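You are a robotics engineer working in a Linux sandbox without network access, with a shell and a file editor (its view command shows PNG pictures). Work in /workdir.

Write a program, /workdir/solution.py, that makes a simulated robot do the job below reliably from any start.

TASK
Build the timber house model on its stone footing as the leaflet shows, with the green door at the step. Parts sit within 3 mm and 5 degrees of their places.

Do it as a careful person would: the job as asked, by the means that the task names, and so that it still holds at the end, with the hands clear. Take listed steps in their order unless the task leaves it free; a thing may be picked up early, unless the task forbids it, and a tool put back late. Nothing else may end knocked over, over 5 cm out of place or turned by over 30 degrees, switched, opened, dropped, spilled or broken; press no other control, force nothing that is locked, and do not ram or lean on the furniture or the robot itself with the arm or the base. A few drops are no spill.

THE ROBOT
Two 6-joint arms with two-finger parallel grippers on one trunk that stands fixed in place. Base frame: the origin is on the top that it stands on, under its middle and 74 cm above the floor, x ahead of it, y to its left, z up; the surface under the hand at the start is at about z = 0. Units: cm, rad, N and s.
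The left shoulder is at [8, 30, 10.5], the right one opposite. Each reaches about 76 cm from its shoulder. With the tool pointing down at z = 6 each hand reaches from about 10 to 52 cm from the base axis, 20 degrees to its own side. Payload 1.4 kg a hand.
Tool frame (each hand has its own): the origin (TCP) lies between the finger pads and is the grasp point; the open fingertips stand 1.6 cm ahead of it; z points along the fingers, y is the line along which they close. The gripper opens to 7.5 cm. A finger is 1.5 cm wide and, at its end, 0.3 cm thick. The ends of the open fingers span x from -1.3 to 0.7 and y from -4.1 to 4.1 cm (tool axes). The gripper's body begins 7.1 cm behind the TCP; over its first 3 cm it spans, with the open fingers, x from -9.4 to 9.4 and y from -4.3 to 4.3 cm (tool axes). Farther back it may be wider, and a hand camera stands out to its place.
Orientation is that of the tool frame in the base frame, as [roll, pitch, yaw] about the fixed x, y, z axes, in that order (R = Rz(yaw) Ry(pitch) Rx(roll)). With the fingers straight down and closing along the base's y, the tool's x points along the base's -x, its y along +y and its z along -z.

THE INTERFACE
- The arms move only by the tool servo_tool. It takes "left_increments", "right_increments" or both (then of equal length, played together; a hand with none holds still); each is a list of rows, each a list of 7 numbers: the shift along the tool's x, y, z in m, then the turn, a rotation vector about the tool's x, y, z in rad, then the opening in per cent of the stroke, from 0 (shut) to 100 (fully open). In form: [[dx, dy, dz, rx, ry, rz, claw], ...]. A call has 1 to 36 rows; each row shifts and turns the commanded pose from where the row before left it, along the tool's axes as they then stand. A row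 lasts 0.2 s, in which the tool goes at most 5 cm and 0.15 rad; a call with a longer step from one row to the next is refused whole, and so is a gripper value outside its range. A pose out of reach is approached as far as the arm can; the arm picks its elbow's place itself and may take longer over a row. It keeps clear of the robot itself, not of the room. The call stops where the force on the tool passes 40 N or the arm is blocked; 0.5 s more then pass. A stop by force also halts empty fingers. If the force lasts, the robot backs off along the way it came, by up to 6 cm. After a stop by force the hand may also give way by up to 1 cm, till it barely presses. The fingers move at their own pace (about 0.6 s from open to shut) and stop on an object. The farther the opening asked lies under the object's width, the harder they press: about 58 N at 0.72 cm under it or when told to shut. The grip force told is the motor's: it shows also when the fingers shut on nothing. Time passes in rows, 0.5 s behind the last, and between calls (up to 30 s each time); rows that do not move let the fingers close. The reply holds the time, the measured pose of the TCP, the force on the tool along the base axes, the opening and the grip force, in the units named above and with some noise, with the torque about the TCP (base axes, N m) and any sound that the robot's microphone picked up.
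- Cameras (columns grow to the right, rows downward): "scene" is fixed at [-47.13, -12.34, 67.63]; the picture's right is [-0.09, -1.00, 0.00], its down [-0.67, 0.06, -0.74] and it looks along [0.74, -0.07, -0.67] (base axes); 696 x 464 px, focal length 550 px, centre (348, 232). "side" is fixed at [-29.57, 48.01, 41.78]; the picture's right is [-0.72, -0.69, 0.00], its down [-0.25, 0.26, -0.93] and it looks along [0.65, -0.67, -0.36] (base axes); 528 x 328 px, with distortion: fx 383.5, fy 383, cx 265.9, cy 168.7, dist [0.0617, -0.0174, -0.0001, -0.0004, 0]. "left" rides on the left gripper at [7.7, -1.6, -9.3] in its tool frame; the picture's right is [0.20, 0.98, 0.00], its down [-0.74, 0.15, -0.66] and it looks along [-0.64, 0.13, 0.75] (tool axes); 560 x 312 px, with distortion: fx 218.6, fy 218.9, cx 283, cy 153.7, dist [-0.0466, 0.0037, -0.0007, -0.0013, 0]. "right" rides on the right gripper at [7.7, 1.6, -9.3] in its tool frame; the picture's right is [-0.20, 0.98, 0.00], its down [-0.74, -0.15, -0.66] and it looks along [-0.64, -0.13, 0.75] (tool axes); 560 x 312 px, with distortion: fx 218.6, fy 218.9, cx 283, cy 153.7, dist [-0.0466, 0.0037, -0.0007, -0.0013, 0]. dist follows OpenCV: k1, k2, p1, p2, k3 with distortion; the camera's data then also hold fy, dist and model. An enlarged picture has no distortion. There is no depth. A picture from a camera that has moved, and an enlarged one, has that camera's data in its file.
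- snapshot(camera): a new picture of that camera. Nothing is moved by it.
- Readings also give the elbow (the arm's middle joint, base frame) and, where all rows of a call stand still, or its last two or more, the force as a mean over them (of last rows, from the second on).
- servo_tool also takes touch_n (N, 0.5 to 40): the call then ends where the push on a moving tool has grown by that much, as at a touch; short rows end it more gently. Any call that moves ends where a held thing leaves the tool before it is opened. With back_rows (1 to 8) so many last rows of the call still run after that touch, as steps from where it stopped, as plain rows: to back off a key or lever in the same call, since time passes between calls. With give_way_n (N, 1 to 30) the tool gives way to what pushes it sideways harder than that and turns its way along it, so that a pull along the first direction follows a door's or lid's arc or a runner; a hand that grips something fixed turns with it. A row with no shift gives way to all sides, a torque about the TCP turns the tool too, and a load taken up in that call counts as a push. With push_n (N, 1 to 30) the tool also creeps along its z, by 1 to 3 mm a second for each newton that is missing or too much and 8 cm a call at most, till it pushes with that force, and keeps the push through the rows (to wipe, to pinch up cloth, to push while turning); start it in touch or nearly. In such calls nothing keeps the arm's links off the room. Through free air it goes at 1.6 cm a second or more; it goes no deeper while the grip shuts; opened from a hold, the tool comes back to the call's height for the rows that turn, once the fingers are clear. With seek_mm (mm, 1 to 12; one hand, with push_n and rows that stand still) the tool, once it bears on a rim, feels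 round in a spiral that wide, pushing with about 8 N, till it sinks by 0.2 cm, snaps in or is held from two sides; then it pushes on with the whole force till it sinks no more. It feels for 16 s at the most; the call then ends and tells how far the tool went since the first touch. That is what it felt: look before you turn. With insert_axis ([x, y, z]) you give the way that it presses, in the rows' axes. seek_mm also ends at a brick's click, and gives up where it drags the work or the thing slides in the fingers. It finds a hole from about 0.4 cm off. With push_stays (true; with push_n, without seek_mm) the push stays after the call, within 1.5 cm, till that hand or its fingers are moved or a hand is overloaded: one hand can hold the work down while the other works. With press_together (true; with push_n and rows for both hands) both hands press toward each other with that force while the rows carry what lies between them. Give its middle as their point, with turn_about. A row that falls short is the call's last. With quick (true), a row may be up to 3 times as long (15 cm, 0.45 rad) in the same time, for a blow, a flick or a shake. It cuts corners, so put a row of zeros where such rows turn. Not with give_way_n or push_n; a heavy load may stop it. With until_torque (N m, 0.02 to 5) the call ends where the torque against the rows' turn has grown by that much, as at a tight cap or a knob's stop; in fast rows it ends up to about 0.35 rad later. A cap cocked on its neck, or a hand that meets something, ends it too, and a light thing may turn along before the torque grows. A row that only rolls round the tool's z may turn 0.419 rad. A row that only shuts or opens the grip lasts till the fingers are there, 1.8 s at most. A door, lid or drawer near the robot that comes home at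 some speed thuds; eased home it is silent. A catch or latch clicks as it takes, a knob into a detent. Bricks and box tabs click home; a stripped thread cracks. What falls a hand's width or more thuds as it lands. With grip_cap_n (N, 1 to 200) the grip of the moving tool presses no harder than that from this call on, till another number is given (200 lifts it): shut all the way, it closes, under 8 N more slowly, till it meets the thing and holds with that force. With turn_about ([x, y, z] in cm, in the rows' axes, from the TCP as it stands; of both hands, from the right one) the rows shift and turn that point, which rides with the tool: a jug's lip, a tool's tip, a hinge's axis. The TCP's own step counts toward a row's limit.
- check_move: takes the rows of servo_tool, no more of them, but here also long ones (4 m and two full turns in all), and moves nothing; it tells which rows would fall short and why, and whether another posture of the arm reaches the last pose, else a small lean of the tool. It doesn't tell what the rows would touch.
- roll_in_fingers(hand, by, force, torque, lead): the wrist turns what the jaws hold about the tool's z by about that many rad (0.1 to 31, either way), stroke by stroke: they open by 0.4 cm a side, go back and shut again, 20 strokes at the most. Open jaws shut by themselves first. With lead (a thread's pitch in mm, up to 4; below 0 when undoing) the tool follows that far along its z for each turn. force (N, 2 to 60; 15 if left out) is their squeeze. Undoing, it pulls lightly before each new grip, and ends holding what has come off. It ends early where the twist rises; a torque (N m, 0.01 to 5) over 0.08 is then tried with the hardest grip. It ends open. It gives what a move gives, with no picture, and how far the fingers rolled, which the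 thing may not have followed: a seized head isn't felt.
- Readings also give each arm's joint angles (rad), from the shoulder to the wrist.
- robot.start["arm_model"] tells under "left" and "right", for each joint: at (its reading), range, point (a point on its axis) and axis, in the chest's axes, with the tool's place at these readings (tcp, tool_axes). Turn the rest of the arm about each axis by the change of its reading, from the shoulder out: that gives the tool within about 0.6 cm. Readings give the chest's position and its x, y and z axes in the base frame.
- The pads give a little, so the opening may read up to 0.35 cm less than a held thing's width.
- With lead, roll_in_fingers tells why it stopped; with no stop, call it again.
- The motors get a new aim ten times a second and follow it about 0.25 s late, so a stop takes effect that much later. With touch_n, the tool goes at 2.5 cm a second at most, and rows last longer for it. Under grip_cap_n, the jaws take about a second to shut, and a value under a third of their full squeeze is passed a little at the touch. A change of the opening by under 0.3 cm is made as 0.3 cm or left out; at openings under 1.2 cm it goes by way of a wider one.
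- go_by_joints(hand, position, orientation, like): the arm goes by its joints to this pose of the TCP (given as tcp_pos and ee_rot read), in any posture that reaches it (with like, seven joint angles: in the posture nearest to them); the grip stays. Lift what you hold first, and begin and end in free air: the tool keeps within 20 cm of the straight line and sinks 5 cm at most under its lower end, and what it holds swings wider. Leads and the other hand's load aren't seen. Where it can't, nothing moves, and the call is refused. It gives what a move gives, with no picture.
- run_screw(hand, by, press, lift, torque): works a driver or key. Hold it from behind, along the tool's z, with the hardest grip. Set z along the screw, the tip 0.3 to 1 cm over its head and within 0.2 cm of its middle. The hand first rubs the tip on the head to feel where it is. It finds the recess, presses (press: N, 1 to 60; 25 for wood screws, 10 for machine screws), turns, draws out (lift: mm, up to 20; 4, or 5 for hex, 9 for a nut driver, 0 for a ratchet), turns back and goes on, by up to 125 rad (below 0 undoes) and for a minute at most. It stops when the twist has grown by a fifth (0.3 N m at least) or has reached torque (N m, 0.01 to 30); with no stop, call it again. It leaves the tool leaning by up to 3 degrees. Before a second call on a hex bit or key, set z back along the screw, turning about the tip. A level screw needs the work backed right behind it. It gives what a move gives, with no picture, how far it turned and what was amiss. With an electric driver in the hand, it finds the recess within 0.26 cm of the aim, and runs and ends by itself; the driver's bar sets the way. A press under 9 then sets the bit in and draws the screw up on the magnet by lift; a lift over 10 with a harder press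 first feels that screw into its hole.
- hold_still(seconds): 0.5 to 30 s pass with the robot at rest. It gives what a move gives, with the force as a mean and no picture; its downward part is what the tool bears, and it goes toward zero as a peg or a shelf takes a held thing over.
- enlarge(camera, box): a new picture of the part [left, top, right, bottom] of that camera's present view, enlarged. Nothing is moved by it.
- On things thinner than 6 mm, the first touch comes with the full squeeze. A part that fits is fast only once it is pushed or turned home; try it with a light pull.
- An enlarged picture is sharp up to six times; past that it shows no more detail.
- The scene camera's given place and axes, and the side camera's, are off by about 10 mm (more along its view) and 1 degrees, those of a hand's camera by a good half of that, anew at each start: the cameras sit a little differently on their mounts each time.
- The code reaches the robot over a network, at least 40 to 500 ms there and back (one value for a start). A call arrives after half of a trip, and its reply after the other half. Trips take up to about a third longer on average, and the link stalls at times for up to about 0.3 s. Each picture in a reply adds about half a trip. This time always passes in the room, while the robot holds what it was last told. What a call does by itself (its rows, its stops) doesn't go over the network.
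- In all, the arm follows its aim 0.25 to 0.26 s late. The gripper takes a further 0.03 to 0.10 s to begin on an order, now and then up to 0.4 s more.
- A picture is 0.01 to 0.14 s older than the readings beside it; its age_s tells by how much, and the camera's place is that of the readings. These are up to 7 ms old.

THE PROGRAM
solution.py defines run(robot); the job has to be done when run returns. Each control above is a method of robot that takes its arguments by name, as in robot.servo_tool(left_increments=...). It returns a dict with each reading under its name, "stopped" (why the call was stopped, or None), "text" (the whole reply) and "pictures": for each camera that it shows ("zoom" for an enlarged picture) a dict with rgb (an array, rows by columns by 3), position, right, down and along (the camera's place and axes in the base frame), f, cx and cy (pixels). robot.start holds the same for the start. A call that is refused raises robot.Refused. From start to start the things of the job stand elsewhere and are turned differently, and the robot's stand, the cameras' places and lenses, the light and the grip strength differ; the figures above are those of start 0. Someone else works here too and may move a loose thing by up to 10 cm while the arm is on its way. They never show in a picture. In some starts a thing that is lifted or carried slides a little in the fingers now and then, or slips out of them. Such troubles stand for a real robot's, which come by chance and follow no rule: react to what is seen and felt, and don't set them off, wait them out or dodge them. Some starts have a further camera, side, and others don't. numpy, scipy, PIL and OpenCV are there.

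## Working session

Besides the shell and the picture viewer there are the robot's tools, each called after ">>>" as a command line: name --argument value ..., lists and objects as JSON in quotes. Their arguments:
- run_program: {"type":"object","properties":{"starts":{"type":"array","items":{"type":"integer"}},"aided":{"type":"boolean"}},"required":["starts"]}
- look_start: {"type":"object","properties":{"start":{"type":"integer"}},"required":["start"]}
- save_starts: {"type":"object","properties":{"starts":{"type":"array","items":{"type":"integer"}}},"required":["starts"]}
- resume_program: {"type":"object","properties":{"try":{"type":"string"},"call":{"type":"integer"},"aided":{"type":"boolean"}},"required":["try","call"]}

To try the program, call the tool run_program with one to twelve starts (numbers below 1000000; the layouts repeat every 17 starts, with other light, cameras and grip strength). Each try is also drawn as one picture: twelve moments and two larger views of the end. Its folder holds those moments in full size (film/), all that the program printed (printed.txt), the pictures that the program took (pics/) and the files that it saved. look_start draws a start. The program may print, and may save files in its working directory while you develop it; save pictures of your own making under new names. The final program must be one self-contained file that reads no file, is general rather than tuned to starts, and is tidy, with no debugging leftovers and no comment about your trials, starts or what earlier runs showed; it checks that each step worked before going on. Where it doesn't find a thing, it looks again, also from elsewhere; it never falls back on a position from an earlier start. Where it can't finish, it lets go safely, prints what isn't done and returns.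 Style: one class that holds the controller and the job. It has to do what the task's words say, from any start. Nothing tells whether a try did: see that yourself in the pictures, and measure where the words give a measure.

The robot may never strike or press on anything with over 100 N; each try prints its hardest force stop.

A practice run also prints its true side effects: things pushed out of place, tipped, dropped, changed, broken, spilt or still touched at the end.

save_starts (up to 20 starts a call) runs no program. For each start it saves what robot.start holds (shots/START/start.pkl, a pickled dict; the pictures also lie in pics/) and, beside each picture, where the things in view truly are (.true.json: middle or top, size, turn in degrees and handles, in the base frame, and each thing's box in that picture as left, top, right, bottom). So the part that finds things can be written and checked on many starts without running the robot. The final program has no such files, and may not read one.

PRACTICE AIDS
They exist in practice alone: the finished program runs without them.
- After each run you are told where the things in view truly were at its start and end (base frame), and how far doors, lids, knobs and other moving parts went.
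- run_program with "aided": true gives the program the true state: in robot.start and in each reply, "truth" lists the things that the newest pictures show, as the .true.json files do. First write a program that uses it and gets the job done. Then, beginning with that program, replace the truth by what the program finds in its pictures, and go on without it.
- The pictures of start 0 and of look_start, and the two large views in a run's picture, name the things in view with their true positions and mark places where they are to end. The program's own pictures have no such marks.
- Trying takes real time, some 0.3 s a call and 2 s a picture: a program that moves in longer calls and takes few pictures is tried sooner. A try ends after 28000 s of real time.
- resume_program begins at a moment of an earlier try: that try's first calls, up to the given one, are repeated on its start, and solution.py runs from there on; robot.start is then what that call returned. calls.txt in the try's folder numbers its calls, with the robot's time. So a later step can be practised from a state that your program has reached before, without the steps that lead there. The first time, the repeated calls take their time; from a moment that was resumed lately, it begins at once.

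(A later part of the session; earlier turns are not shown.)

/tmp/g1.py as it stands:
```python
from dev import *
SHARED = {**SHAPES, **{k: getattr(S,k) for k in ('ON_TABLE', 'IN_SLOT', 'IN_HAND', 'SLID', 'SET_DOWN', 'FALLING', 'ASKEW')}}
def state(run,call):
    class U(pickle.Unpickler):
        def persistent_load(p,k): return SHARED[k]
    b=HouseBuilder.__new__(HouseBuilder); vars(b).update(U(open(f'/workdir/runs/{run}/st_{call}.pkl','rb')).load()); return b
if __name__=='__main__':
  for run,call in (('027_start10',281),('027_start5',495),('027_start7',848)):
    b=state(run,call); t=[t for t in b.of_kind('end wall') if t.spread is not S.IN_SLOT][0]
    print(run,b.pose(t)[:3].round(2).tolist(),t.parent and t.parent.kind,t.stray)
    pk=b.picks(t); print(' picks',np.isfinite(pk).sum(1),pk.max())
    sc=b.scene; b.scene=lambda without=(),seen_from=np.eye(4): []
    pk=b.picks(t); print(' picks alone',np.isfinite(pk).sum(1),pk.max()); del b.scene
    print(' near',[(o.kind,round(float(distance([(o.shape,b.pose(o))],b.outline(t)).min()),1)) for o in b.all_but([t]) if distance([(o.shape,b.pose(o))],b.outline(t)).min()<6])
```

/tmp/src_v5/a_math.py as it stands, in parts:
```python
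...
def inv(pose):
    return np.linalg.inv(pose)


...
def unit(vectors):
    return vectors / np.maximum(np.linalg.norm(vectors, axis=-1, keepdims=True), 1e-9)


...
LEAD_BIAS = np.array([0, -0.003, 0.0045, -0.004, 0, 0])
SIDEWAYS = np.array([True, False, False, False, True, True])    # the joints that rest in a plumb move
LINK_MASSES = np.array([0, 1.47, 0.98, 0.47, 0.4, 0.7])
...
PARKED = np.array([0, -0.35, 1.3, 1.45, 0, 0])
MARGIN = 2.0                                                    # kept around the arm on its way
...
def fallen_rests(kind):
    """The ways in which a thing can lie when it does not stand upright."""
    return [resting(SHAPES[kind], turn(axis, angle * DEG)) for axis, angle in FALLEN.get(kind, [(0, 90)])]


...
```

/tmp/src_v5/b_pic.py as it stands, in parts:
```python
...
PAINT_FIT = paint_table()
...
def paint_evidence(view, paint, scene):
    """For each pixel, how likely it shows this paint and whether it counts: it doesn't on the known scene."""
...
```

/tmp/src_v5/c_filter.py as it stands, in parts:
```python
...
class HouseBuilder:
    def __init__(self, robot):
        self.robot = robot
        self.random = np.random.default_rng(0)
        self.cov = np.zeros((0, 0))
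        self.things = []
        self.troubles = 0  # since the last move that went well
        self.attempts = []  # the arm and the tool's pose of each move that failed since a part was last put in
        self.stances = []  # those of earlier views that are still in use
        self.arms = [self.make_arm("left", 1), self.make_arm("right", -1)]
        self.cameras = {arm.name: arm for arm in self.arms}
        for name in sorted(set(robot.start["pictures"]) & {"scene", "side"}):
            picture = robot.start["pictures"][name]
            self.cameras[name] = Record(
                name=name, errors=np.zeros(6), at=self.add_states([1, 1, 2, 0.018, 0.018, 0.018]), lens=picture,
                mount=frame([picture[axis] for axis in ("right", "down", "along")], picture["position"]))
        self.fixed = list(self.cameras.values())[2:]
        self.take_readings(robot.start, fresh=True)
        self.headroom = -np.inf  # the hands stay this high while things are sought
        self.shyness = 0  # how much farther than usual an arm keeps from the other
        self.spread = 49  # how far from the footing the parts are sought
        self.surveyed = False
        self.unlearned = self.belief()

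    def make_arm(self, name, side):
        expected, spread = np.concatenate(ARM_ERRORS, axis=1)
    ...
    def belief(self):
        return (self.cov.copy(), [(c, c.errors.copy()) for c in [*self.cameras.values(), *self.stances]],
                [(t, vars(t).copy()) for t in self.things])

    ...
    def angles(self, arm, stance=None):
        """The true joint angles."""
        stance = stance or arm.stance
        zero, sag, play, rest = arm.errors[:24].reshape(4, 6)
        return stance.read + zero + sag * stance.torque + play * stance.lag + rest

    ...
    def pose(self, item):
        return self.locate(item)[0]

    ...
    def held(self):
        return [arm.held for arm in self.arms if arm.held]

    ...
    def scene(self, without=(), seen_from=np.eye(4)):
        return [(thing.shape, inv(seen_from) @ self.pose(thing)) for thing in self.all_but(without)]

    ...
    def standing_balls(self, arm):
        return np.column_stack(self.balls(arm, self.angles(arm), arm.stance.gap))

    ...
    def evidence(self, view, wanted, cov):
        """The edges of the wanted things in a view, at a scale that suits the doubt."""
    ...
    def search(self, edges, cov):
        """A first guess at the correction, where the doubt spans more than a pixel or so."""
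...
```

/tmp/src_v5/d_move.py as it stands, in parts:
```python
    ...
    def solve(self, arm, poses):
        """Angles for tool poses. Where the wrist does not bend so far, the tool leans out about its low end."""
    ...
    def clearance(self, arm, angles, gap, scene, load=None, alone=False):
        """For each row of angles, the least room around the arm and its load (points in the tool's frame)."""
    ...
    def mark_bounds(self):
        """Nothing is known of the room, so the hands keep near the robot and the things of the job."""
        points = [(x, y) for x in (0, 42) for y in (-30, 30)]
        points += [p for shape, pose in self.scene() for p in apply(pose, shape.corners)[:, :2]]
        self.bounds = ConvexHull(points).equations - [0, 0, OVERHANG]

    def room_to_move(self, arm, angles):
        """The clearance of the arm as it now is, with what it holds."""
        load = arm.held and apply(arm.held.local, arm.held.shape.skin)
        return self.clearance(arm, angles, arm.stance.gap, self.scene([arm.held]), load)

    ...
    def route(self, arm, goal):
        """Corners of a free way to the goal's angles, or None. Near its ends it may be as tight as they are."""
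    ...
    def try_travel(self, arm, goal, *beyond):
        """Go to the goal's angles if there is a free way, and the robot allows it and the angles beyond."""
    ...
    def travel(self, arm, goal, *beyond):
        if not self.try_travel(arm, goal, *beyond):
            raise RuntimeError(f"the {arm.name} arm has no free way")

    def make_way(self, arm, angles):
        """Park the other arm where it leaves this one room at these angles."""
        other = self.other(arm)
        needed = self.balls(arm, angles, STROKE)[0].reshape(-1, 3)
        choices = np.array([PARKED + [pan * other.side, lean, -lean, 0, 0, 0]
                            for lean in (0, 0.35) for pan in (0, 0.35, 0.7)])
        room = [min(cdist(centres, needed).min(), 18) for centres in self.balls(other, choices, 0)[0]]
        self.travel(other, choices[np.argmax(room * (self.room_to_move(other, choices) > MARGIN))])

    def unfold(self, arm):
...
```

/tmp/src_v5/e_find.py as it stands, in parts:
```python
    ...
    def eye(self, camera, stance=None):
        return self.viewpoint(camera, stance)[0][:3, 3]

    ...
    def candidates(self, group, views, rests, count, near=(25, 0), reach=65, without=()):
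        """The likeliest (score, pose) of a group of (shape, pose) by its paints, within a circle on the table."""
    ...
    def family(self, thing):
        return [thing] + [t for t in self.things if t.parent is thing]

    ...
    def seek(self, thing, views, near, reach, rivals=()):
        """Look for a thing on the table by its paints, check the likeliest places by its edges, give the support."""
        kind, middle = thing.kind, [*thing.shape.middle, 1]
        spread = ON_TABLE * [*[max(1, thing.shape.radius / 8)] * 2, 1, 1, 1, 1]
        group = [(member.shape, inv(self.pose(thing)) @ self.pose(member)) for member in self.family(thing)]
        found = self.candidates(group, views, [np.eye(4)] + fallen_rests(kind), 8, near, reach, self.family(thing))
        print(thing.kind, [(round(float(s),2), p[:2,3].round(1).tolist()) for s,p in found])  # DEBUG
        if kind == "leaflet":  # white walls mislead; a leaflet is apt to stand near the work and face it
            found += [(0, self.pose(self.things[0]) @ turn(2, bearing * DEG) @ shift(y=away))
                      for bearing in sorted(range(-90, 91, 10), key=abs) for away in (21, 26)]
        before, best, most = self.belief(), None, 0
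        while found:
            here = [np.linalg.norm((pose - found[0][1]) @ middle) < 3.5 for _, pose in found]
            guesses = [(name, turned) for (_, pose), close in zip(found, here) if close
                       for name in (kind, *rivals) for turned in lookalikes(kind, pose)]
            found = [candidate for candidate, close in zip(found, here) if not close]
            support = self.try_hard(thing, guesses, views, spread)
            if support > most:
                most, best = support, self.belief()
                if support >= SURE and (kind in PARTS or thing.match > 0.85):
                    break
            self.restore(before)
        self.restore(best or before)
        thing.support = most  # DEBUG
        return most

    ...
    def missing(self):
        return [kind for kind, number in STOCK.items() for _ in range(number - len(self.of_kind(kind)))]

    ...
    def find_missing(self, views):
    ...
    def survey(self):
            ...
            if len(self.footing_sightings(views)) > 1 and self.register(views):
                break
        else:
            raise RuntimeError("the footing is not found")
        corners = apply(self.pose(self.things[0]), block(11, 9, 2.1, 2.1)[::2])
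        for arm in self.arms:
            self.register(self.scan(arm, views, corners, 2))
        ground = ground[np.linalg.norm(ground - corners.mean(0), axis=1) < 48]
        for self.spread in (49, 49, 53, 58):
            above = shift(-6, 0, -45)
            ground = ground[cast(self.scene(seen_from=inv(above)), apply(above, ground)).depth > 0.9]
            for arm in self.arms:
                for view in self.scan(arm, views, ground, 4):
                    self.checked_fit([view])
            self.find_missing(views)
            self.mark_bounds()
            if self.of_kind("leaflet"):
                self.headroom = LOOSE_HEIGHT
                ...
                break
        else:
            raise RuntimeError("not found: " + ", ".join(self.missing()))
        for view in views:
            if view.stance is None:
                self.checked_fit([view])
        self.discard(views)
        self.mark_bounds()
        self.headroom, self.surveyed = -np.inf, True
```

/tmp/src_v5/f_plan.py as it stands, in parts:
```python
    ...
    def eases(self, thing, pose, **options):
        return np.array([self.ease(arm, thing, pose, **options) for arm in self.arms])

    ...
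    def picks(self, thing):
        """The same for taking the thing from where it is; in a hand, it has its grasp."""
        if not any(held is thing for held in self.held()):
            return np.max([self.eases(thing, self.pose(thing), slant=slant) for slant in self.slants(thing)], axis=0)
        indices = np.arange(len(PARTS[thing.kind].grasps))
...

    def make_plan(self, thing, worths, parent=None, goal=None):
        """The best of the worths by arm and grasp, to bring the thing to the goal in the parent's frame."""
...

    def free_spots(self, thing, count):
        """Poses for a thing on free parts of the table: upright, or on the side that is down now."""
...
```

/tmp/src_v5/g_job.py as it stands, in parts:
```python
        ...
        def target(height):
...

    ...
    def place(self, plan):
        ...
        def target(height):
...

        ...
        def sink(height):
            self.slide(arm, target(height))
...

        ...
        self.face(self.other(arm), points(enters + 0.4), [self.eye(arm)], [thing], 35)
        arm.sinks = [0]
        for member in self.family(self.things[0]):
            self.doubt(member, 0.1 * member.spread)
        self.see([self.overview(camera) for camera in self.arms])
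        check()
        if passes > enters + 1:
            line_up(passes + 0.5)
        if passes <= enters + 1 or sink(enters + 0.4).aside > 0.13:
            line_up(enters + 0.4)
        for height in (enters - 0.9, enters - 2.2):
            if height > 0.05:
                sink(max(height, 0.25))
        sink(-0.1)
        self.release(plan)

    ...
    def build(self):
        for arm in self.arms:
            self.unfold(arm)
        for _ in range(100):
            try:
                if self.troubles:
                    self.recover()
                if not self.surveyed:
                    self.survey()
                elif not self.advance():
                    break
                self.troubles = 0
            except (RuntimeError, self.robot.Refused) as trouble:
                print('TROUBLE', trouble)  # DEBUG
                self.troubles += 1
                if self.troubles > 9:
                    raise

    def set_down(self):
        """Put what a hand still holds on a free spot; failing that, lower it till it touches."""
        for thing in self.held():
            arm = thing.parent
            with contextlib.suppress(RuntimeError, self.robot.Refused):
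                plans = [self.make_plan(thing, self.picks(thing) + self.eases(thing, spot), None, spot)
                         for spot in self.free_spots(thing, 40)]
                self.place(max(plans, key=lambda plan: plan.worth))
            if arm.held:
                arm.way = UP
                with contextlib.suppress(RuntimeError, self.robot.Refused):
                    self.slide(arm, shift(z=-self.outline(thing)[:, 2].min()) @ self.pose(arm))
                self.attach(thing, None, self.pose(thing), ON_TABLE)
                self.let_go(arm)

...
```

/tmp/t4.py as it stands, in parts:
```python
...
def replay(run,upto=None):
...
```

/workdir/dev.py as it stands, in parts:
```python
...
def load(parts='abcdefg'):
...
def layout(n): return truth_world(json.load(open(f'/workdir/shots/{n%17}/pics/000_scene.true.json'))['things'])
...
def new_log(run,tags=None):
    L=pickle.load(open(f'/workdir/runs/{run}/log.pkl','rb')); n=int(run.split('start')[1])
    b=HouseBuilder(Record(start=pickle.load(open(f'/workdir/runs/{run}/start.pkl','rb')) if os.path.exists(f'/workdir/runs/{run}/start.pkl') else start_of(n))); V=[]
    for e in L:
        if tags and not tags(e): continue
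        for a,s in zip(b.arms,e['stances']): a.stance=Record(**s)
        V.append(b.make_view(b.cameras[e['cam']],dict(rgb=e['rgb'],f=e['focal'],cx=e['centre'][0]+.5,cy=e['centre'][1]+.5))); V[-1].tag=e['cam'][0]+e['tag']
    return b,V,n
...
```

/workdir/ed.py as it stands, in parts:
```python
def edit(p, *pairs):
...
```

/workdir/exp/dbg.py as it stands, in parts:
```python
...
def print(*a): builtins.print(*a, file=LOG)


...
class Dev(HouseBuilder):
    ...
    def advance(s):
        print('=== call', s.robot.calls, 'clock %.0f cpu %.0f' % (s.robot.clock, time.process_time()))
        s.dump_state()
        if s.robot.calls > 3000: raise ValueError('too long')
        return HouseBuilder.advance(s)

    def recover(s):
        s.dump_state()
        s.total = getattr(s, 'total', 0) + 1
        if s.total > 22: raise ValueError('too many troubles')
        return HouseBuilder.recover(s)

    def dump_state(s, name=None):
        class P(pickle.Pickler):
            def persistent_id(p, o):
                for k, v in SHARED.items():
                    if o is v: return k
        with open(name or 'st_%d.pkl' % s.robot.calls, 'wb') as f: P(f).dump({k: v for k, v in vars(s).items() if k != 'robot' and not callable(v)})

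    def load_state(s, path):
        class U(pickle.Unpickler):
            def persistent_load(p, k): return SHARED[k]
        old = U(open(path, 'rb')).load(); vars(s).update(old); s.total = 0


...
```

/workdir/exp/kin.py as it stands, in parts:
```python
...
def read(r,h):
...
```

```bash
cd /workdir; for r in runs/029_*; do echo "== $r"; grep -E "TROUBLE|REACH|STOPPED|TURNED" $r/log.txt | cut -c1-170 | uniq -c | head -12; done; grep -n -E -A3 "^(plate|ridge beam) \[" runs/029_start82/log.txt | cut -c1-220 | head -40; grep FOUND runs/029_start82/log.txt
```

```text
== runs/029_start68
      1 TROUBLE the right arm has no free way
      1 TROUBLE the end wall does not go in
      4 TROUBLE the left arm has no free way
      1 TROUBLE the right arm has no free way
== runs/029_start69
== runs/029_start70
== runs/029_start72
      1    STOPPED stopped in row 12 (left hand): the held thing left the tool; the commanded pose is now the measured one | clock: 413.6 ; left_tcp_pos: [25.69, 34.48, 10.31] ; 
      1 TROUBLE the left arm was stopped: stopped in row 12 (left hand): the held thing left the tool; the commanded pose is now the measured one
== runs/029_start73
== runs/029_start75
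== runs/029_start77
      1 TROUBLE the left arm has no free way
      1 TROUBLE the plate is not where it was
== runs/029_start79
== runs/029_start80
      1 TROUBLE the ridge beam is not where it was
== runs/029_start82
      1 TROUBLE the post does not go in
      2 TROUBLE the plate is not seen in the hand
      1 TROUBLE the plate does not go in
      3 TROUBLE the plate is not seen in the hand
      1 TROUBLE the plate does not go in
      1 TROUBLE the plate is not where it was
      4 TROUBLE the plate does not go in
      1 TROUBLE the plate is not seen in the hand
      1 TROUBLE the plate does not go in
      8 TROUBLE the plate is not seen in the hand
== runs/029_start83
== runs/029_start84
      1    STOPPED stopped in row 11 (left hand): the held thing left the tool; the commanded pose is now the measured one | clock: 362.2 ; left_tcp_pos: [32.51, 32.74, 10.98] ; 
      1 TROUBLE the left arm was stopped: stopped in row 11 (left hand): the held thing left the tool; the commanded pose is now the measured one
      1    STOPPED stopped in row 7 (left hand): the held thing left the tool; the commanded pose is now the measured one | clock: 1110.0 ; left_tcp_pos: [32.29, -0.73, 16.43] ; 
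      1 TROUBLE the left arm was stopped: stopped in row 7 (left hand): the held thing left the tool; the commanded pose is now the measured one
6:plate [(0.75, [41.6, -35.5]), (0.71, [27.9, -32.9]), (0.67, [25.1, -44.7]), (0.67, [28.0, -33.7]), (0.6, [25.5, -46.1]), (0.56, [42.1, -36.7]), (0.29, [13.5, 7.4]), (0.29, [7.1, 2.3])]
7-       [ 41.6 -35.5   1. ] (22.7, [(47.0, 0.93)])
8:plate [(0.71, [28.2, -32.7]), (0.67, [27.9, -33.6]), (0.66, [25.0, -44.2]), (0.57, [25.3, -45.9]), (0.31, [41.9, -34.9]), (0.3, [13.4, 7.5]), (0.29, [7.0, 2.4]), (0.26, [6.8, 12.1])]
9-       [ 28.2 -32.7   1. ] (23.5, [(57.5, 0.86)])
10:ridge beam [(0.62, [25.3, -44.4]), (0.62, [25.5, -46.8]), (0.46, [25.4, -46.1]), (0.29, [9.3, 0.2]), (0.29, [12.5, 2.8]), (0.28, [6.3, 10.8]), (0.28, [42.8, -36.5]), (0.28, [12.5, 8.9])]
11-       [ 25.3 -44.4   0.6] (13.7, [(43.9, 0.76)])
12-          (14.6, [(43.1, 0.79)])
13-leaflet [(0.3, [46.6, -1.0]), (0.18, [-11.1, 7.8]), (0.09, [15.6, -38.0]), (0.09, [25.9, -49.9]), (0.09, [34.8, -49.9])]
--
344:ridge beam [(0.42, [33.7, -47.9]), (0.39, [25.8, -45.1]), (0.39, [25.1, -47.0]), (0.38, [28.7, -47.5]), (0.37, [29.9, -45.5]), (0.37, [33.7, -46.7]), (0.31, [30.5, -46.7]), (0.29, [25.0, -45.8])]
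345-      [d115] 
346-       [ 33.7 -47.9   0.6] (-8.2, [(31.5, 0.19)])
347-      [d116] 
--
355:ridge beam [(0.49, [25.3, -45.1]), (0.49, [25.1, -47.0]), (0.47, [33.7, -47.9]), (0.46, [27.8, -47.5]), (0.41, [25.4, -46.3]), (0.4, [29.6, -46.7]), (0.4, [33.7, -46.7])]
356-      [d120] 
357-       [ 25.3 -45.1   0.6] (-4.1, [(60.8, 0.38)])
358-      [d121] 
--
364:ridge beam [(0.62, [25.3, -44.8]), (0.61, [25.5, -47.2]), (0.47, [25.4, -46.0])]
365-      [d124] 
366-       [ 25.3 -44.8   0.6] (6.2, [(59.2, 0.56)])
367-      [d125] 
--
375:ridge beam [(0.55, [25.0, -47.1]), (0.54, [25.2, -44.7]), (0.4, [25.3, -46.3]), (0.39, [34.0, -48.0]), (0.29, [34.0, -47.3]), (0.09, [33.1, -43.6])]
376-      [d129] 
377-       [ 25.  -47.1   0.6] (-0.3, [(45.4, 0.44)])
378-      [d130] 
--
386:ridge beam [(0.54, [25.5, -47.1]), (0.53, [25.8, -44.7]), (0.43, [34.1, -48.0]), (0.42, [25.4, -45.9]), (0.37, [33.2, -46.8]), (0.37, [28.6, -46.4]), (0.14, [17.6, -43.1]), (0.14, [16.7, -43.8])]
387-      [d134] 
388-       [ 25.5 -47.1   0.6] (-1.4, [(67.4, 0.43)])
389-      [d135] 
--
399:ridge beam [(0.65, [25.1, -47.1]), (0.64, [25.0, -44.7]), (0.5, [25.5, -46.4]), (0.16, [41.5, -36.3]), (0.13, [42.1, -35.1]), (0.1, [38.3, -32.6])]
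400-       [ 25.1 -47.1   0.6] (12.1, [(92.1, 0.58)])
401-          (12.2, [(92.7, 0.58)])
402-       [ 25.1 -47.1   0.6] (17.3, [(78.8, 0.67)])
--
406:ridge beam [(0.56, [25.1, -45.0]), (0.55, [24.9, -47.0]), (0.46, [33.5, -47.9]), (0.46, [24.8, -46.2]), (0.4, [33.0, -45.9])]
FOUND [('footing', [29.1, -12.8]), ('roof', [65.5, -29.5]), ('plate', [41.1, -36.7]), ('plate', [28.1, -34.0]), ('ridge beam', [24.7, -46.8]), ('leaflet', [47.2, 0.0]), ('rack', [9.1, 7.0]), ('end wall', [14.3, 0.5]), ('window wall', [10.8, 4.8]), ('end wall', [7.4, 9.1]), ('door wall', [4.0, 13.5]), ('gable', [41.7, -22.2]), ('gable', [47.5, -28.5]), ('post', [10.9, -18.7]), ('post', [1.4, -8.9]), ('post', [-0.0, -17.4]), ('post', [-3.1, -11.8]), ('chimney', [55.3, -45.9])]
```

```bash
cd /workdir && python3 - <<'EOF'
from ed import edit
edit('src/e_find.py',
("""        found = self.candidates(group, views, [np.eye(4)] + fallen_rests(kind), 8, near, reach, self.family(thing))
""","""        rests = [np.eye(4)] + ([] if self.expect_upright and kind != "post" else fallen_rests(kind))
        found = self.candidates(group, views, rests, 8, near, reach, self.family(thing))
"""),
("        for self.spread in (49, 49, 53, 58):\n","        for self.spread, self.expect_upright in ((49, True), (49, True), (53, False), (58, False)):\n"),
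("        self.headroom, self.surveyed = -np.inf, True\n","        self.headroom, self.expect_upright, self.surveyed = -np.inf, False, True\n"))
edit('src/c_filter.py',("        self.surveyed = False\n","        self.expect_upright = True  # on its side, a plate is easily taken for the ridge beam\n        self.surveyed = False\n"))
EOF
cat > /tmp/l6.py <<'EOF'
from dev import *
sys.path.insert(0,'/tmp'); from t4 import replay
import io,contextlib
for run in sys.argv[1:]:
    b,V,n=replay(run)
    with contextlib.redirect_stdout(io.StringIO()): b.find_missing(V)
    W=layout(n); F=[T for k,T in W if k=='footing'][0]; G=F@inv(b.pose(b.things[0])); out=[]
    for t in b.things[1:]:
        c=[T for k,T in W if k==t.kind]; P=G@b.pose(t)
        if not c: out.append('%s s%.0f'%(t.kind[:4],t.support)); continue
        e=min(np.linalg.norm(((P@[*t.shape.middle,1])-(T@[*t.shape.middle,1]))[:2]) for T in c)
        if (e>.8 and not (t.kind=='post' and n%17==0)) or (P[2,2]<.9 and t.kind!='post') or getattr(t,'support',99)<12 and t.kind!='post': out.append('%s e%.1f s%.0f %s'%(t.kind,e,getattr(t,'support',0),'BAD' if e>.8 else ''))
    print(run,out,'MISSING %s'%b.missing() if b.missing() else '',flush=True)
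EOF
ls runs | grep -E "^0(25|27|29)" > /tmp/rl2.txt; (./py /tmp/l6.py $(sed -n '1~2p' /tmp/rl2.txt) > /tmp/o1.txt 2>&1 &  ./py /tmp/l6.py $(sed -n '2~2p' /tmp/rl2.txt) > /tmp/o2.txt 2>&1 &) ; ./lg 029_start68 150 | grep -n -B9 -A3 TROUBLE | cut -c1-190 | head -120
```

```text
35-PLAN 13 post place right 3.1 [-8.3 -7.7  8.2] direct  
36-   misfit [0.11 3.04 0.38] 49.7 0.99 [-0.2 -1.4 -0.4] [d34 c233] 
37-   misfit [0.07 1.5  0.28] 45.1 0.93 [0.2 0.3 0.7] [d35 c241] 
38-   misfit [0.05 0.33 0.31] 17.8 0.86 [-0.1  0.5  0.4] [d36 c246] 
39-   misfit [ 0.04 -0.01  0.27] 16.0 0.87 [-0.3  0.8  2.2] [d37 c251] 
40-   released [ 0.01  0.03 -0.   -0.    0.   -0.  ] 92.4 0.86 [d38 c257] 
41-=== call 257 clock 458 cpu 155 
42-PLAN 12 post pick left -0.9 [ -2.8 -17.2   1. ] [16.  4. 22.] HANDOVER 
43-   CHECK 26 right hand would fall short: row 11 (row 11: joint 6 at its end (1 is at the shoulder); short by 1.2 cm and 0.052 rad; another posture of 
44:TROUBLE the right arm has no free way 
45-=== call 259 clock 483 cpu 175 
46-PLAN 12 post pick left -2.0 [ -2.8 -17.2   1. ] [29.  9. 17.] HANDOVER 
47-   hover 28.8 0.84 [d39 c267] 
--
84-   picked -0.08 0.53 [0. 0. 1.] 
85-=== call 403 clock 694 cpu 227 [d68 c403] 
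86-PLAN 10 end wall place right 3.6 [14.8  2.6  4.3] direct  
87-   misfit [ 0.1  10.37  0.31] 36.2 0.98 [1.  1.7 0.3] [d70 c413] 
88-   misfit [0.12 9.09 0.25] 36.7 0.96 [1.  2.3 1.5] [d71 c418] 
89-   misfit [0.07 9.1  0.35] 36.4 0.96 [0.8 0.6 0.3] [d72 c423] 
90-   misfit [0.12 7.03 0.29] 37.1 0.95 [0.7 0.8 1.3] [d73 c428] 
91-   doubt [('post', 32, 0.21), ('post', 34, 0.24)] 
92-   misfit [0.7  6.56 2.33] 35.4 0.94 [0.8 0.5 3.3] [d74 c433] 
93:TROUBLE the end wall does not go in 
94-=== call 436 clock 732 cpu 239 
95-REVIEW post [25.1 -7.4  0.8] 
96-   study post 2 24.2 0.96 [d75] 
--
177-=== call 751 clock 1187 cpu 367 [d134 c751] 
178-PLAN 5 gable place right 3.7 [ 43.4 -21.8   3.7] direct  
179-   misfit [0.29 2.71 0.77] 31.7 0.89 [0.1 0.4 0.9] [d136 c759] 
180-   misfit [0.05 1.33 0.23] 31.3 0.88 [1.7 1.2 0.3] [d137 c762] 
181-   misfit [0.03 0.32 0.25] 32.4 0.89 [ 0.9 -0.1  0.5] [d138 c765] 
182-   misfit [0.06 0.01 0.24] 27.9 0.87 [1.  0.3 1.3] [d139 c768] 
183-   released [ 0.01 -0.04 -0.03  0.   -0.    0.01] 39.7 0.85 [d140 c773] 
184-=== call 773 clock 1218 cpu 374 
185-PLAN 4 gable pick right 7.4 [ 48.6 -27.6  -0. ] direct  
186:TROUBLE the left arm has no free way 
187-=== call 774 clock 1227 cpu 381 
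188-PLAN 4 gable pick right 5.5 [ 48.6 -27.6  -0. ] direct  
189:TROUBLE the left arm has no free way 
190-=== call 775 clock 1236 cpu 388 
191-PLAN 4 gable pick right 4.4 [ 48.6 -27.6  -0. ] direct  
192:TROUBLE the left arm has no free way 
193-=== call 776 clock 1244 cpu 394 
194-PLAN 4 gable pick right 2.6 [ 48.6 -27.6  -0. ] direct  
195:TROUBLE the left arm has no free way 
196-=== call 779 clock 1262 cpu 407 
197-PLAN 4 gable pick right 1.9 [ 48.6 -27.6  -0. ] direct  
198-   hover 9.3 0.92 [d141 c787] 
--
221-   released [ 0.    0.04 -0.03  0.   -0.   -0.  ] 77.1 0.89 [d160 c873] 
222-=== call 873 clock 1369 cpu 424 
223-PLAN 2 roof pick right -3.0 [ 67.4 -29.3   0. ] [ 42. -30.   0.]  
224-   hover 12.3 0.92 [d161 c881] 
225-   hover 16.7 0.98 [d162 c882] 
226-   hover 17.0 0.97 [d163 c884] 
227-   picked -0.12 1.76 [-0.66  0.55  0.51] 
228-=== call 893 clock 1410 cpu 439 [d164 c891] 
229-PLAN 2 roof place right -4.1 [ 57.  -22.4   5.7] [ 42. -30.   0.]  
230:TROUBLE the right arm has no free way 
231-=== call 896 clock 1437 cpu 461 
232-PLAN 2 roof place right -4.0 [ 57.1 -22.1  11.1] [ 46. -36.   0.]  
233-   misfit [0.14 1.95 1.4 ] 76.5 0.97 [ 2.2 -0.1 -0.9] [d166 c906] 
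```

```bash
cd /workdir && cat > /tmp/g2.py <<'EOF'
sys=__import__('sys'); sys.path.insert(0,'/tmp')
from g1 import *
b=state('029_start68',773); L,R=b.arms
print(b.angles(L),b.pose(L)[:3,3],b.room_to_move(L,b.angles(L)[None]),'R',b.angles(R),b.pose(R)[:3,3],b.room_to_move(R,b.angles(R)[None]))
ch=np.array([PARKED + [pan, lean, -lean, 0, 0, 0] for lean in (0, 0.35) for pan in (0, 0.35, 0.7)]); print(b.room_to_move(L,ch))
for k in range(3):
    t=time.time(); r=b.route(L,ch[0]); print(r and len(r),time.time()-t)
a=b.angles(L); line=np.linspace(a,ch[0],15); print(b.room_to_move(L,line)); print(b.clearance(L,line,0,b.scene(),alone=True))
print(cdist(b.standing_balls(L)[:,:3],b.standing_balls(R)[:,:3]).min())
EOF
./py /tmp/g2.py; ./lg 029_start77 150 | grep -n -B6 -A3 TROUBLE | cut -c1-190;  ./lg 029_start80 150 | grep -n -B6 -A5 TROUBLE | cut -c1-190; ./lg 029_start82 150 | grep -n -m1 -B8 -A3 TROUBLE | cut -c1-190
```

```text
[-1.59  0.56  1.46  1.28 -0.5   0.5 ] [15.59 -3.99  7.51] [3.5] R [ 0.89 -0.13  1.63  1.38  0.    0.01] [ 21.97 -10.89  20.01] [1.46]
[ 3.5   2.98 -3.5   3.5  -0.12 -9.33]
None 11.52658486366272
None 10.276335716247559
None 7.940992593765259
[ 3.5   0.94 -2.8  -6.02 -6.96 -4.12  0.09  3.5   2.39  1.44  2.77  3.5   3.5   3.5   3.5 ]
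[3.5  1.48 0.97 2.13 3.5  3.5  3.5  3.5  3.19 2.07 2.81 3.5  3.5  3.5  3.5 ]
8.021109732604407
44-   hover 27.7 0.94 [d38 c265] 
45-   hover 24.0 0.96 [d39 c266] 
46-   hover 25.0 0.97 [d40 c268] 
47-   picked -0.0 1.95 [0. 0. 1.] 
48-=== call 273 clock 417 cpu 149 [d41 c273] 
49-PLAN 12 post place left 0.1 [14.6 21.9  6.7] [24. 41.  0.]  
50:TROUBLE the left arm has no free way 
51-=== call 274 clock 433 cpu 162 
52-PLAN 12 post place left -0.1 [14.6 21.9  6.7] [25. 47.  0.]  
53-   misfit [0.4  2.73 1.11] 42.2 0.98 [-0.6 -1.1 -1.4] [d43 c284] 
--
142-   misfit [0.09 0.01 0.13] 59.6 0.92 [-0.3 -0.1  2.6] [d114 c640] 
143-   released [-0.04  0.07 -0.    0.01  0.    0.  ] 72.6 0.95 [d115 c646] 
144-=== call 646 clock 880 cpu 280 
145-PLAN 6 plate pick left 7.0 [24.6 -7.1  0. ] direct  
146-   hover 25.3 0.9 [d116 c654] 
147-   hover 20.4 0.27 [d117 c655] 
148:TROUBLE the plate is not where it was 
149-=== call 658 clock 903 cpu 286 
150-REVIEW plate [24.6 -7.1  0. ] 
151-   study plate 2 22.5 0.97 [d118] 
169-   misfit [0.07 0.03 0.33] 65.1 0.94 [ 2.2 -1.   1.2] [d138 c758] 
170-   released [-0.07  0.03  0.01 -0.   -0.    0.  ] 88.9 0.93 [d139 c764] 
171-=== call 764 clock 1019 cpu 295 
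172-PLAN 3 ridge beam pick right 6.6 [31.4 -8.6 -0. ] direct  
173-   hover 22.5 0.92 [d140 c772] 
174-   hover 8.5 0.21 [d141 c773] 
175:TROUBLE the ridge beam is not where it was 
176-=== call 774 clock 1033 cpu 298 
177-REVIEW ridge beam [31.4 -8.6 -0. ] 
178-   study ridge beam 2 19.5 0.94 [d142] 
179-   -> True [31.4 -8.6 -0. ] [ 0. -0.  1.] 
180-PLAN 3 ridge beam pick left 6.5 [31.4 -8.6 -0. ] direct  
19-   hover 21.9 0.99 [d20 c182] 
20-   hover 21.8 0.99 [d21 c184] 
21-   picked -0.22 1.95 [0. 0. 1.] 
22-=== call 190 clock 352 cpu 149 [d22 c190] 
23-PLAN 14 post place right 3.9 [ 1.3 -8.9  6.6] direct  
24-   misfit [0.5  2.94 0.63] 42.2 0.99 [-1.2  0.  -0.5] [d24 c200] 
25-   misfit [0.06 1.51 0.44] 36.4 0.96 [ 0.2  0.5 -0.3] [d25 c207] 
26-   misfit [0.05 1.04 0.2 ] 26.1 0.74 [-0.2  1.5  4.7] [d26 c212] 
27:TROUBLE the post does not go in 
28-=== call 215 clock 383 cpu 154 
29-PLAN 14 post place right 0.9 [ 36.2 -13.2   4.1] direct  
30-   misfit [0.1  3.32 0.03] 44.6 0.99 [ 0.4 -0.2 -0.9] [d28 c225] 
```

```bash
cd /workdir && ./show 029_start77:117:0 029_start80:141:0 029_start82:26:01 029_start68:74:01; cat /tmp/o1.txt /tmp/o2.txt
```

```text
(no output)
```

View /workdir/v/a.png

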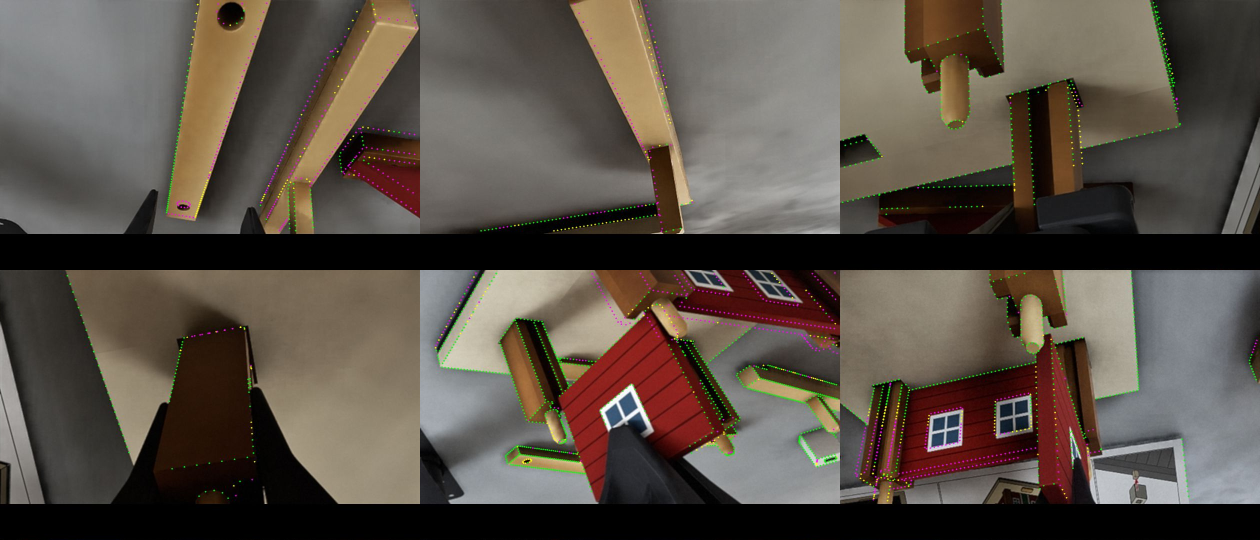

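```bash
cd /workdir && python3 - <<'EOF'
from ed import edit
edit('src/d_move.py',
("""        self.travel(other, choices[np.argmax(room * (self.room_to_move(other, choices) > MARGIN))])
""","""        choice = choices[np.argmax(room * (self.room_to_move(other, choices) > MARGIN))]
        if not self.try_travel(other, choice):  # this arm may be shutting it in
            self.travel(arm, PARKED)
            self.travel(other, choice)
"""))
edit('src/g_job.py',("sink(enters + 0.4).aside > 0.13","sink(enters + 0.4).aside > 0.1"))
EOF
sleep 420; cat /tmp/o1.txt /tmp/o2.txt; ps aux | grep l6 | head -3
```

```text
025_start51 ['roof e0.2 s11 ', 'leaf s51', 'chimney e0.0 s7 '] 
025_start55 ['leaf s50', 'chimney e0.3 s8 '] 
025_start57 ['leaf s60', 'chimney e0.4 s12 '] 
025_start60 ['leaf s67'] 
025_start62 ['leaf s65', 'chimney e0.3 s11 '] 
025_start64 ['leaf s59', 'chimney e0.1 s11 '] 
027_start1 ['leaf s53'] 
027_start13 ['leaf s65'] 
025_start52 ['leaf s65'] 
025_start56 ['leaf s61', 'post e4.0 s12 BAD'] 
025_start58 ['leaf s56'] 
025_start61 ['leaf s58'] 
025_start63 ['leaf s58'] 
025_start67 ['leaf s58', 'post e3.6 s13 BAD'] 
027_start10 ['leaf s63'] 
agent     9666  0.0  0.0   4320  2668 ?        S    13:42   0:00 grep l6
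```

```bash
cd /workdir && cat > /tmp/m1.py <<'EOF'
from dev import *
import re,ast
for run in sorted(os.listdir('runs')):
    if not re.match('0(22|25|27|29|3)',run) or not os.path.exists(f'runs/{run}/log.txt'): continue
    L=open(f'runs/{run}/log.txt').read(); n=int(run.split('start')[1]); m=re.search('FOUND (.*)',L)
    if not m: continue
    Fd=ast.literal_eval(m.group(1)); W=[(k,T[:2,3]) for k,T in layout(n)]
    g=np.array(Fd[0][1])-[p for k,p in W if k=='footing'][0]; out=[]
    for k,p in Fd:
        c=[np.linalg.norm(np.array(p)-g-q) for kk,q in W if kk==k]
        if c and min(c)>1.5 and not (k=='post' and n%17==0): out.append((k,p,round(min(c),1)))
    mv=[]
    if not run.startswith('027'):
      for a in re.finditer(r'REVIEW ([a-z ]+) \[([^\]]*)\](?:.|\n)*?-> (\w+) \[([^\]]*)\]',L):
        d=np.linalg.norm((np.array(a.group(2).split(),float)-np.array(a.group(4).split(),float))[:2])
        if d>1.5: mv.append((a.group(1),round(d,1),a.group(2).split()[2]))
    if out or mv: print(run,out,mv)
EOF
./py /tmp/m1.py; grep -A12 "^post" runs/025_start56/log.txt | head -40 | cut -c1-150
```

```text
022_start2 [] [('door wall', np.float64(6.6), '32.7')]
025_start51 [] [('post', np.float64(2.3), '6.8')]
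025_start52 [] [('post', np.float64(36.1), '0.8')]
025_start56 [] [('post', np.float64(36.2), '0.9')]
025_start61 [] [('post', np.float64(2.1), '7.8'), ('roof', np.float64(3.4), '12.1')]
025_start62 [] [('plate', np.float64(7.0), '0.'), ('post', np.float64(65.0), '0.8')]
025_start63 [] [('post', np.float64(44.6), '0.8')]
025_start64 [] [('post', np.float64(65.6), '0.8')]
025_start67 [] [('post', np.float64(45.9), '0.8')]
027_start3 [('roof', [38.3, -20.7], np.float64(5.7))] []
027_start5 [('roof', [44.7, -24.1], np.float64(5.4))] []
029_start72 [] [('post', np.float64(4.5), '4.3')]
029_start82 [('plate', [41.1, -36.7], np.float64(13.2)), ('ridge beam', [24.7, -46.8], np.float64(19.9))] [('ridge beam', np.float64(12.9), '0.6')]
029_start84 [] [('post', np.float64(7.4), '5.2'), ('ridge beam', np.float64(6.0), '14.7')]
post [(0.49, [35.6, 25.8]), (0.46, [20.8, 29.8]), (0.4, [28.1, 54.1]), (0.37, [26.8, 38.6]), (0.34, [28.4, 55.0]), (0.33, [33.7, 23.9]), (0.28, [24.7,
       [35.6 25.8] (35.3, [(78.3, 0.9)])
post [(0.45, [20.8, 29.8]), (0.4, [32.7, 62.3]), (0.37, [26.8, 38.6]), (0.33, [28.4, 55.0]), (0.31, [-13.9, -39.5]), (0.31, [-12.8, -37.8]), (0.29, [-
       [20.8 29.8] (47.7, [(110.2, 0.88)])
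post [(0.4, [28.1, 54.1]), (0.38, [26.8, 38.6]), (0.34, [28.4, 55.0]), (0.31, [-12.8, -37.8]), (0.3, [-13.9, -39.5]), (0.29, [-14.8, -41.0]), (0.28, [
       [28.1 54.1] (2.4, [(20.8, 0.57)])
          (8.3, [(38.1, 0.67)])
post [(0.38, [26.8, 38.6]), (0.3, [-12.4, -37.0]), (0.3, [-13.5, -38.7]), (0.28, [28.1, 54.1]), (0.27, [-15.7, -40.9]), (0.27, [-11.7, -36.1]), (0.27,
       [26.8 38.6] (26.6, [(74.0, 0.81)])
chimney [(0.34, [27.5, -21.8]), (0.26, [28.0, -22.6]), (0.21, [44.5, 17.0]), (0.19, [28.7, 59.4]), (0.19, [32.7, 56.6]), (0.18, [9.2, 41.9]), (0.18, [
       [ 27.5 -21.8] (13.5, [(37.2, 0.81)])
      [d1] 
   study post 2 29.3 0.93
      grooves [0.63 1.61]
      [d2] 
   study post 2 26.6 0.94
      grooves [1.65 0.58]
      [d3] 
   study post 3 42.6 0.96
      grooves [2.22 1.36]
--
post [(0.36, [28.8, 55.5]), (0.25, [29.1, 54.5]), (0.24, [26.9, 58.7]), (0.06, [25.2, 63.5])]
      [d4] 
       [28.8 55.5] (18.7, [(57.2, 0.78)])
      [d5] 
          (21.4, [(62.6, 0.79)])
      [d6] 
   study post 3 37.1 0.91
      grooves [0.93 1.9 ]
      [d7] 
   study post 2 31.5 0.9
      [d8] 
      grooves [1.81 0.49]
      [d9] 
--
post []
      [d157] 
   study post 3 3.5 0.75
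post []
post [(0.19, [30.5, 1.0]), (0.1, [42.6, 17.4]), (0.07, [43.1, 35.0])]
```

```bash
cd /workdir && for r in 027_start3 027_start5; do grep -A3 -m1 "^roof" runs/$r/log.txt | cut -c1-150; grep -m1 -A4 "PLAN roof" runs/$r/log.txt | cut -c1-150; done; grep -B6 -A12 "REVIEW plate" runs/025_start62/log.txt | cut -c1-160 | head -40; cat /tmp/o1.txt /tmp/o2.txt | tail -22 | grep -E "027_start(3|7|15|5|8)|029"
```

```text
roof [(0.28, [38.3, -20.6]), (0.21, [37.0, -20.0]), (0.18, [38.3, -12.9]), (0.16, [37.0, -22.1]), (0.15, [37.7, -17.6]), (0.13, [7.8, 18.2]), (0.13, [
       [ 38.3 -20.6   0. ] (47.5, [(100.6, 0.92)])
plate [(0.69, [28.9, -8.1]), (0.68, [17.4, -3.4]), (0.66, [16.9, -3.4]), (0.6, [10.6, 5.7]), (0.59, [29.4, -8.1]), (0.57, [10.2, 5.6]), (0.32, [31.6, 
       [28.9 -8.1  1. ] (35.4, [(88.7, 0.85)])
PLAN roof pick right 5.9 [ 38.3 -20.7  -0. ] direct  
      [d7 c157] err [ 0.07  0.08 -0.  ] yaw 1 tilt 0.0/0
   hover 11.1 0.92
      [d8 c158] err [ 0.08  0.08 -0.  ] yaw 1 tilt 0.0/0
   hover 15.7 0.85
roof [(0.28, [44.9, -24.3]), (0.2, [43.0, -24.3]), (0.19, [7.6, -25.6]), (0.17, [8.4, 18.5]), (0.16, [48.3, -25.5]), (0.16, [7.3, -23.7]), (0.16, [43.
       [ 44.9 -24.3   0. ] (45.3, [(86.6, 0.97)])
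plate [(0.62, [20.4, 5.5]), (0.61, [24.7, -8.2]), (0.59, [24.2, -8.2]), (0.58, [19.9, 5.5]), (0.52, [28.5, -10.3]), (0.46, [29.0, -10.3]), (0.39, [35.
       [20.4  5.5  0. ] (50.0, [(116.1, 0.88)])
PLAN roof pick right 5.9 [ 44.7 -24.2  -0. ] direct  
      [d21 c208] err [ 0.25  0.01 -0.  ] yaw 1 tilt 0.0/0
   hover 18.3 0.96
      [d22 c209] err [ 0.26  0.03 -0.  ] yaw 1 tilt 0.0/0
   hover 15.8 0.91
      steered 0.05 [ 1. -4.  5. -4.  0.  2.]
   doubt [('plate', 12, 0.07)]
      [d129 c658] 
   hover 11.9 0.91
TROUBLE the plate is not where it was
=== call 660 clock 1042 cpu 336
REVIEW plate [ 24.5 -13.7   0. ]
      [d130] 
   study plate 2 23.1 0.98
   -> True [ 24.5 -13.6   0. ] [-0. -0.  1.]
PLAN 6 plate pick right 6.0 [ 24.5 -13.6   0. ] direct 
   doubt [('plate', 25, -0.01)]
      [d131 c677] 
   hover 43.9 0.98
TROUBLE the plate is not where it was
=== call 678 clock 1071 cpu 340
REVIEW plate [ 24.5 -13.6   0. ]
      [d132] 
   study plate 2 [] 0.98
plate [(0.64, [20.9, -6.8]), (0.54, [21.4, -7.2]), (0.11, [29.1, -22.2]), (0.1, [28.6, -13.2]), (0.08, [29.6, -14.5]), (0.08, [28.6, -9.4]), (0.07, [16.1, -12.0
      [d133] 
       [20.9 -6.8] (13.4, [(26.1, 0.96)])
      [d134] 
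   study plate 3 25.8 0.94
   -> True [21.4 -7.3  0. ] [0. 0. 1.]
PLAN 6 plate pick left 7.3 [21.4 -7.3  0. ] direct 
      [d135 c699] 
   hover 26.7 0.97
      [d136 c700] 
027_start15 ['leaf s72', 'chimney e0.2 s7 '] 
```

```bash
cd /workdir && python3 - <<'EOF'
from ed import edit
edit('src/a_math.py',("# the joints that rest in a plumb move","# the joints that rest in a vertical move"))
EOF
./mkfinal; grep -n -v DEBUG src/*.py | awk -F: '{l=$0; sub(/^[^:]*:[^:]*:/,"",l); if (length(l)>120) print}'; which pyflakes flake8 pylint; python3 -c "import pyflakes" 
```

```text
solution.py: 519 125
solution.py: 1318 138
solution.py: 1343 123
solution.py: 1545 121
solution.py: 1967 122
src/b_pic.py:19:PAINT_SHARE = PAINT_FIT ** 2 / (0.7 * PAINT_FIT ** 2 + 0.01 + (PAINT_FIT ** 2 @ [0.3, 0.3, 0.3, 0.3, 0.3, 0, 0, 1])[:, None])
src/e_find.py:78:            return np.minimum(40 / np.linalg.norm(offsets, axis=2), 1) ** 2 * unit(offsets)[..., 2] / (1 + 2 * (alike * seen).sum(1)) ** 2
src/e_find.py:103:                evidence[paint] = [paint_evidence(view, paint, self.scene(without, eye)) for view, eye in zip(views, eyes)]
src/e_find.py:310:                signs[quarter % 2] += (-1) ** (quarter // 2) * facing * np.clip((np.median(darker) - 0.25) / 0.15, -1, 1)
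src/g_job.py:63:            self.make_way(arm, self.solve(arm, np.array([target(rise), self.pose(plan.parent) @ plan.goal @ plan.grasp])))which: no pyflakes in (/usr/local/sbin:/usr/local/bin:/usr/sbin:/usr/bin:/sbin:/bin)
which: no flake8 in (/usr/local/sbin:/usr/local/bin:/usr/sbin:/usr/bin:/sbin:/bin)
which: no pylint in (/usr/local/sbin:/usr/local/bin:/usr/sbin:/usr/bin:/sbin:/bin)
Traceback (most recent call last):
  File "<string>", line 1, in <module>
    import pyflakes
ModuleNotFoundError: No module named 'pyflakes'
```

```bash
cd /workdir && python3 - <<'EOF'
from ed import edit
edit('src/b_pic.py',("PAINT_SHARE = PAINT_FIT ** 2 / (0.7 * PAINT_FIT ** 2 + 0.01 + (PAINT_FIT ** 2 @ [0.3, 0.3, 0.3, 0.3, 0.3, 0, 0, 1])[:, None])",
"RIVALRY = [0.3, 0.3, 0.3, 0.3, 0.3, 0, 0, 1]  # how much a fit to each paint speaks against the others\nPAINT_SHARE = PAINT_FIT ** 2 / (0.7 * PAINT_FIT ** 2 + 0.01 + (PAINT_FIT ** 2 @ RIVALRY)[:, None])"))
edit('src/e_find.py',
("""            return np.minimum(40 / np.linalg.norm(offsets, axis=2), 1) ** 2 * unit(offsets)[..., 2] / (1 + 2 * (alike * seen).sum(1)) ** 2
""","""            sharp = np.minimum(40 / np.linalg.norm(offsets, axis=2), 1) ** 2
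            return sharp * unit(offsets)[..., 2] / (1 + 2 * (alike * seen).sum(1)) ** 2
"""),
("""                evidence[paint] = [paint_evidence(view, paint, self.scene(without, eye)) for view, eye in zip(views, eyes)]
""","""                evidence[paint] = [paint_evidence(view, paint, self.scene(without, eye))
                                   for view, eye in zip(views, eyes)]
"""),
("""                signs[quarter % 2] += (-1) ** (quarter // 2) * facing * np.clip((np.median(darker) - 0.25) / 0.15, -1, 1)
""","""                vote = facing * np.clip((np.median(darker) - 0.25) / 0.15, -1, 1)
                signs[quarter % 2] += vote if quarter < 2 else -vote
"""))
edit('src/g_job.py',
("""            self.make_way(arm, self.solve(arm, np.array([target(rise), self.pose(plan.parent) @ plan.goal @ plan.grasp])))
""","""            delivery = self.pose(plan.parent) @ plan.goal @ plan.grasp
            self.make_way(arm, self.solve(arm, np.array([target(rise), delivery])))
"""))
s=open('src/g_job.py').read()
s=s.replace("except (RuntimeError, self.robot.Refused)","except self.mishaps").replace("suppress(RuntimeError, self.robot.Refused)","suppress(*self.mishaps)")
open('src/g_job.py','w').write(s)
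edit('src/c_filter.py',("        self.random = np.random.default_rng(0)\n","        self.mishaps = (RuntimeError, ValueError, robot.Refused)\n        self.random = np.random.default_rng(0)\n"),
("        self.unlearned = self.belief()\n","        self.unlearned = self.belief()\n        self.mark_bounds()\n"))
s=open('exp/dbg.py').read().replace("raise ValueError(","raise KeyError(").replace("if k != 'robot' and","if k not in ('robot', 'mishaps') and").replace("vars(s).update(old); s.total = 0","vars(s).update(old); s.total = 0; s.mishaps = (RuntimeError, ValueError, s.robot.Refused)").replace("s.total > 22","s.total > 14"); open('exp/dbg.py','w').write(s)
edit('/tmp/g1.py',("load()); return b","load()); b.expect_upright=False; return b"))
edit('dev.py',("b=HouseBuilder(Record(start=pickle","b=HouseBuilder(Record(Refused=KeyError,start=pickle"))
EOF
cat > /tmp/g3.py <<'EOF'
sys=__import__('sys'); sys.path.insert(0,'/tmp')
from g1 import *
b=state('027_start7',359); t=b.held()[0]; print(t.kind, t.parent.grasp, t.local.round(2))
for k in range(3):
    sp=b.free_spots(t,40); pl=[b.make_plan(t,b.picks(t)+b.eases(t,s),None,s) for s in sp]; print(len(sp),np.sort([p.worth for p in pl])[::-1][:8])
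p=max(pl,key=lambda p:p.worth); print(p.goal[:3,3], b.solve(p.arm,p.goal@inv(t.local)))
EOF
./py /tmp/g3.py; cat /tmp/o1.txt /tmp/o2.txt | grep -E "027_start(3|7|15|5|8)|029"
```

```text
gable 72 [[-0.    1.    0.   -0.24]
 [ 1.    0.   -0.01  0.02]
 [-0.01  0.   -1.    3.52]
 [ 0.    0.    0.    1.  ]]
40 [-inf -inf -inf -inf -inf -inf -inf -inf]
40 [-inf -inf -inf -inf -inf -inf -inf -inf]
40 [-inf -inf -inf -inf -inf -inf -inf -inf]
[ 33.92 -10.6    0.  ] [-0.95   nan   nan   nan  0.02 -0.11]
027_start3 ['roof e5.8 s44 BAD', 'leaf s66'] 
027_start7 ['leaf s55'] 
027_start15 ['leaf s72', 'chimney e0.2 s7 '] 
027_start5 ['roof e4.9 s45 BAD', 'leaf s72', 'post e3.6 s10 BAD', 'chimney e0.3 s12 '] 
```

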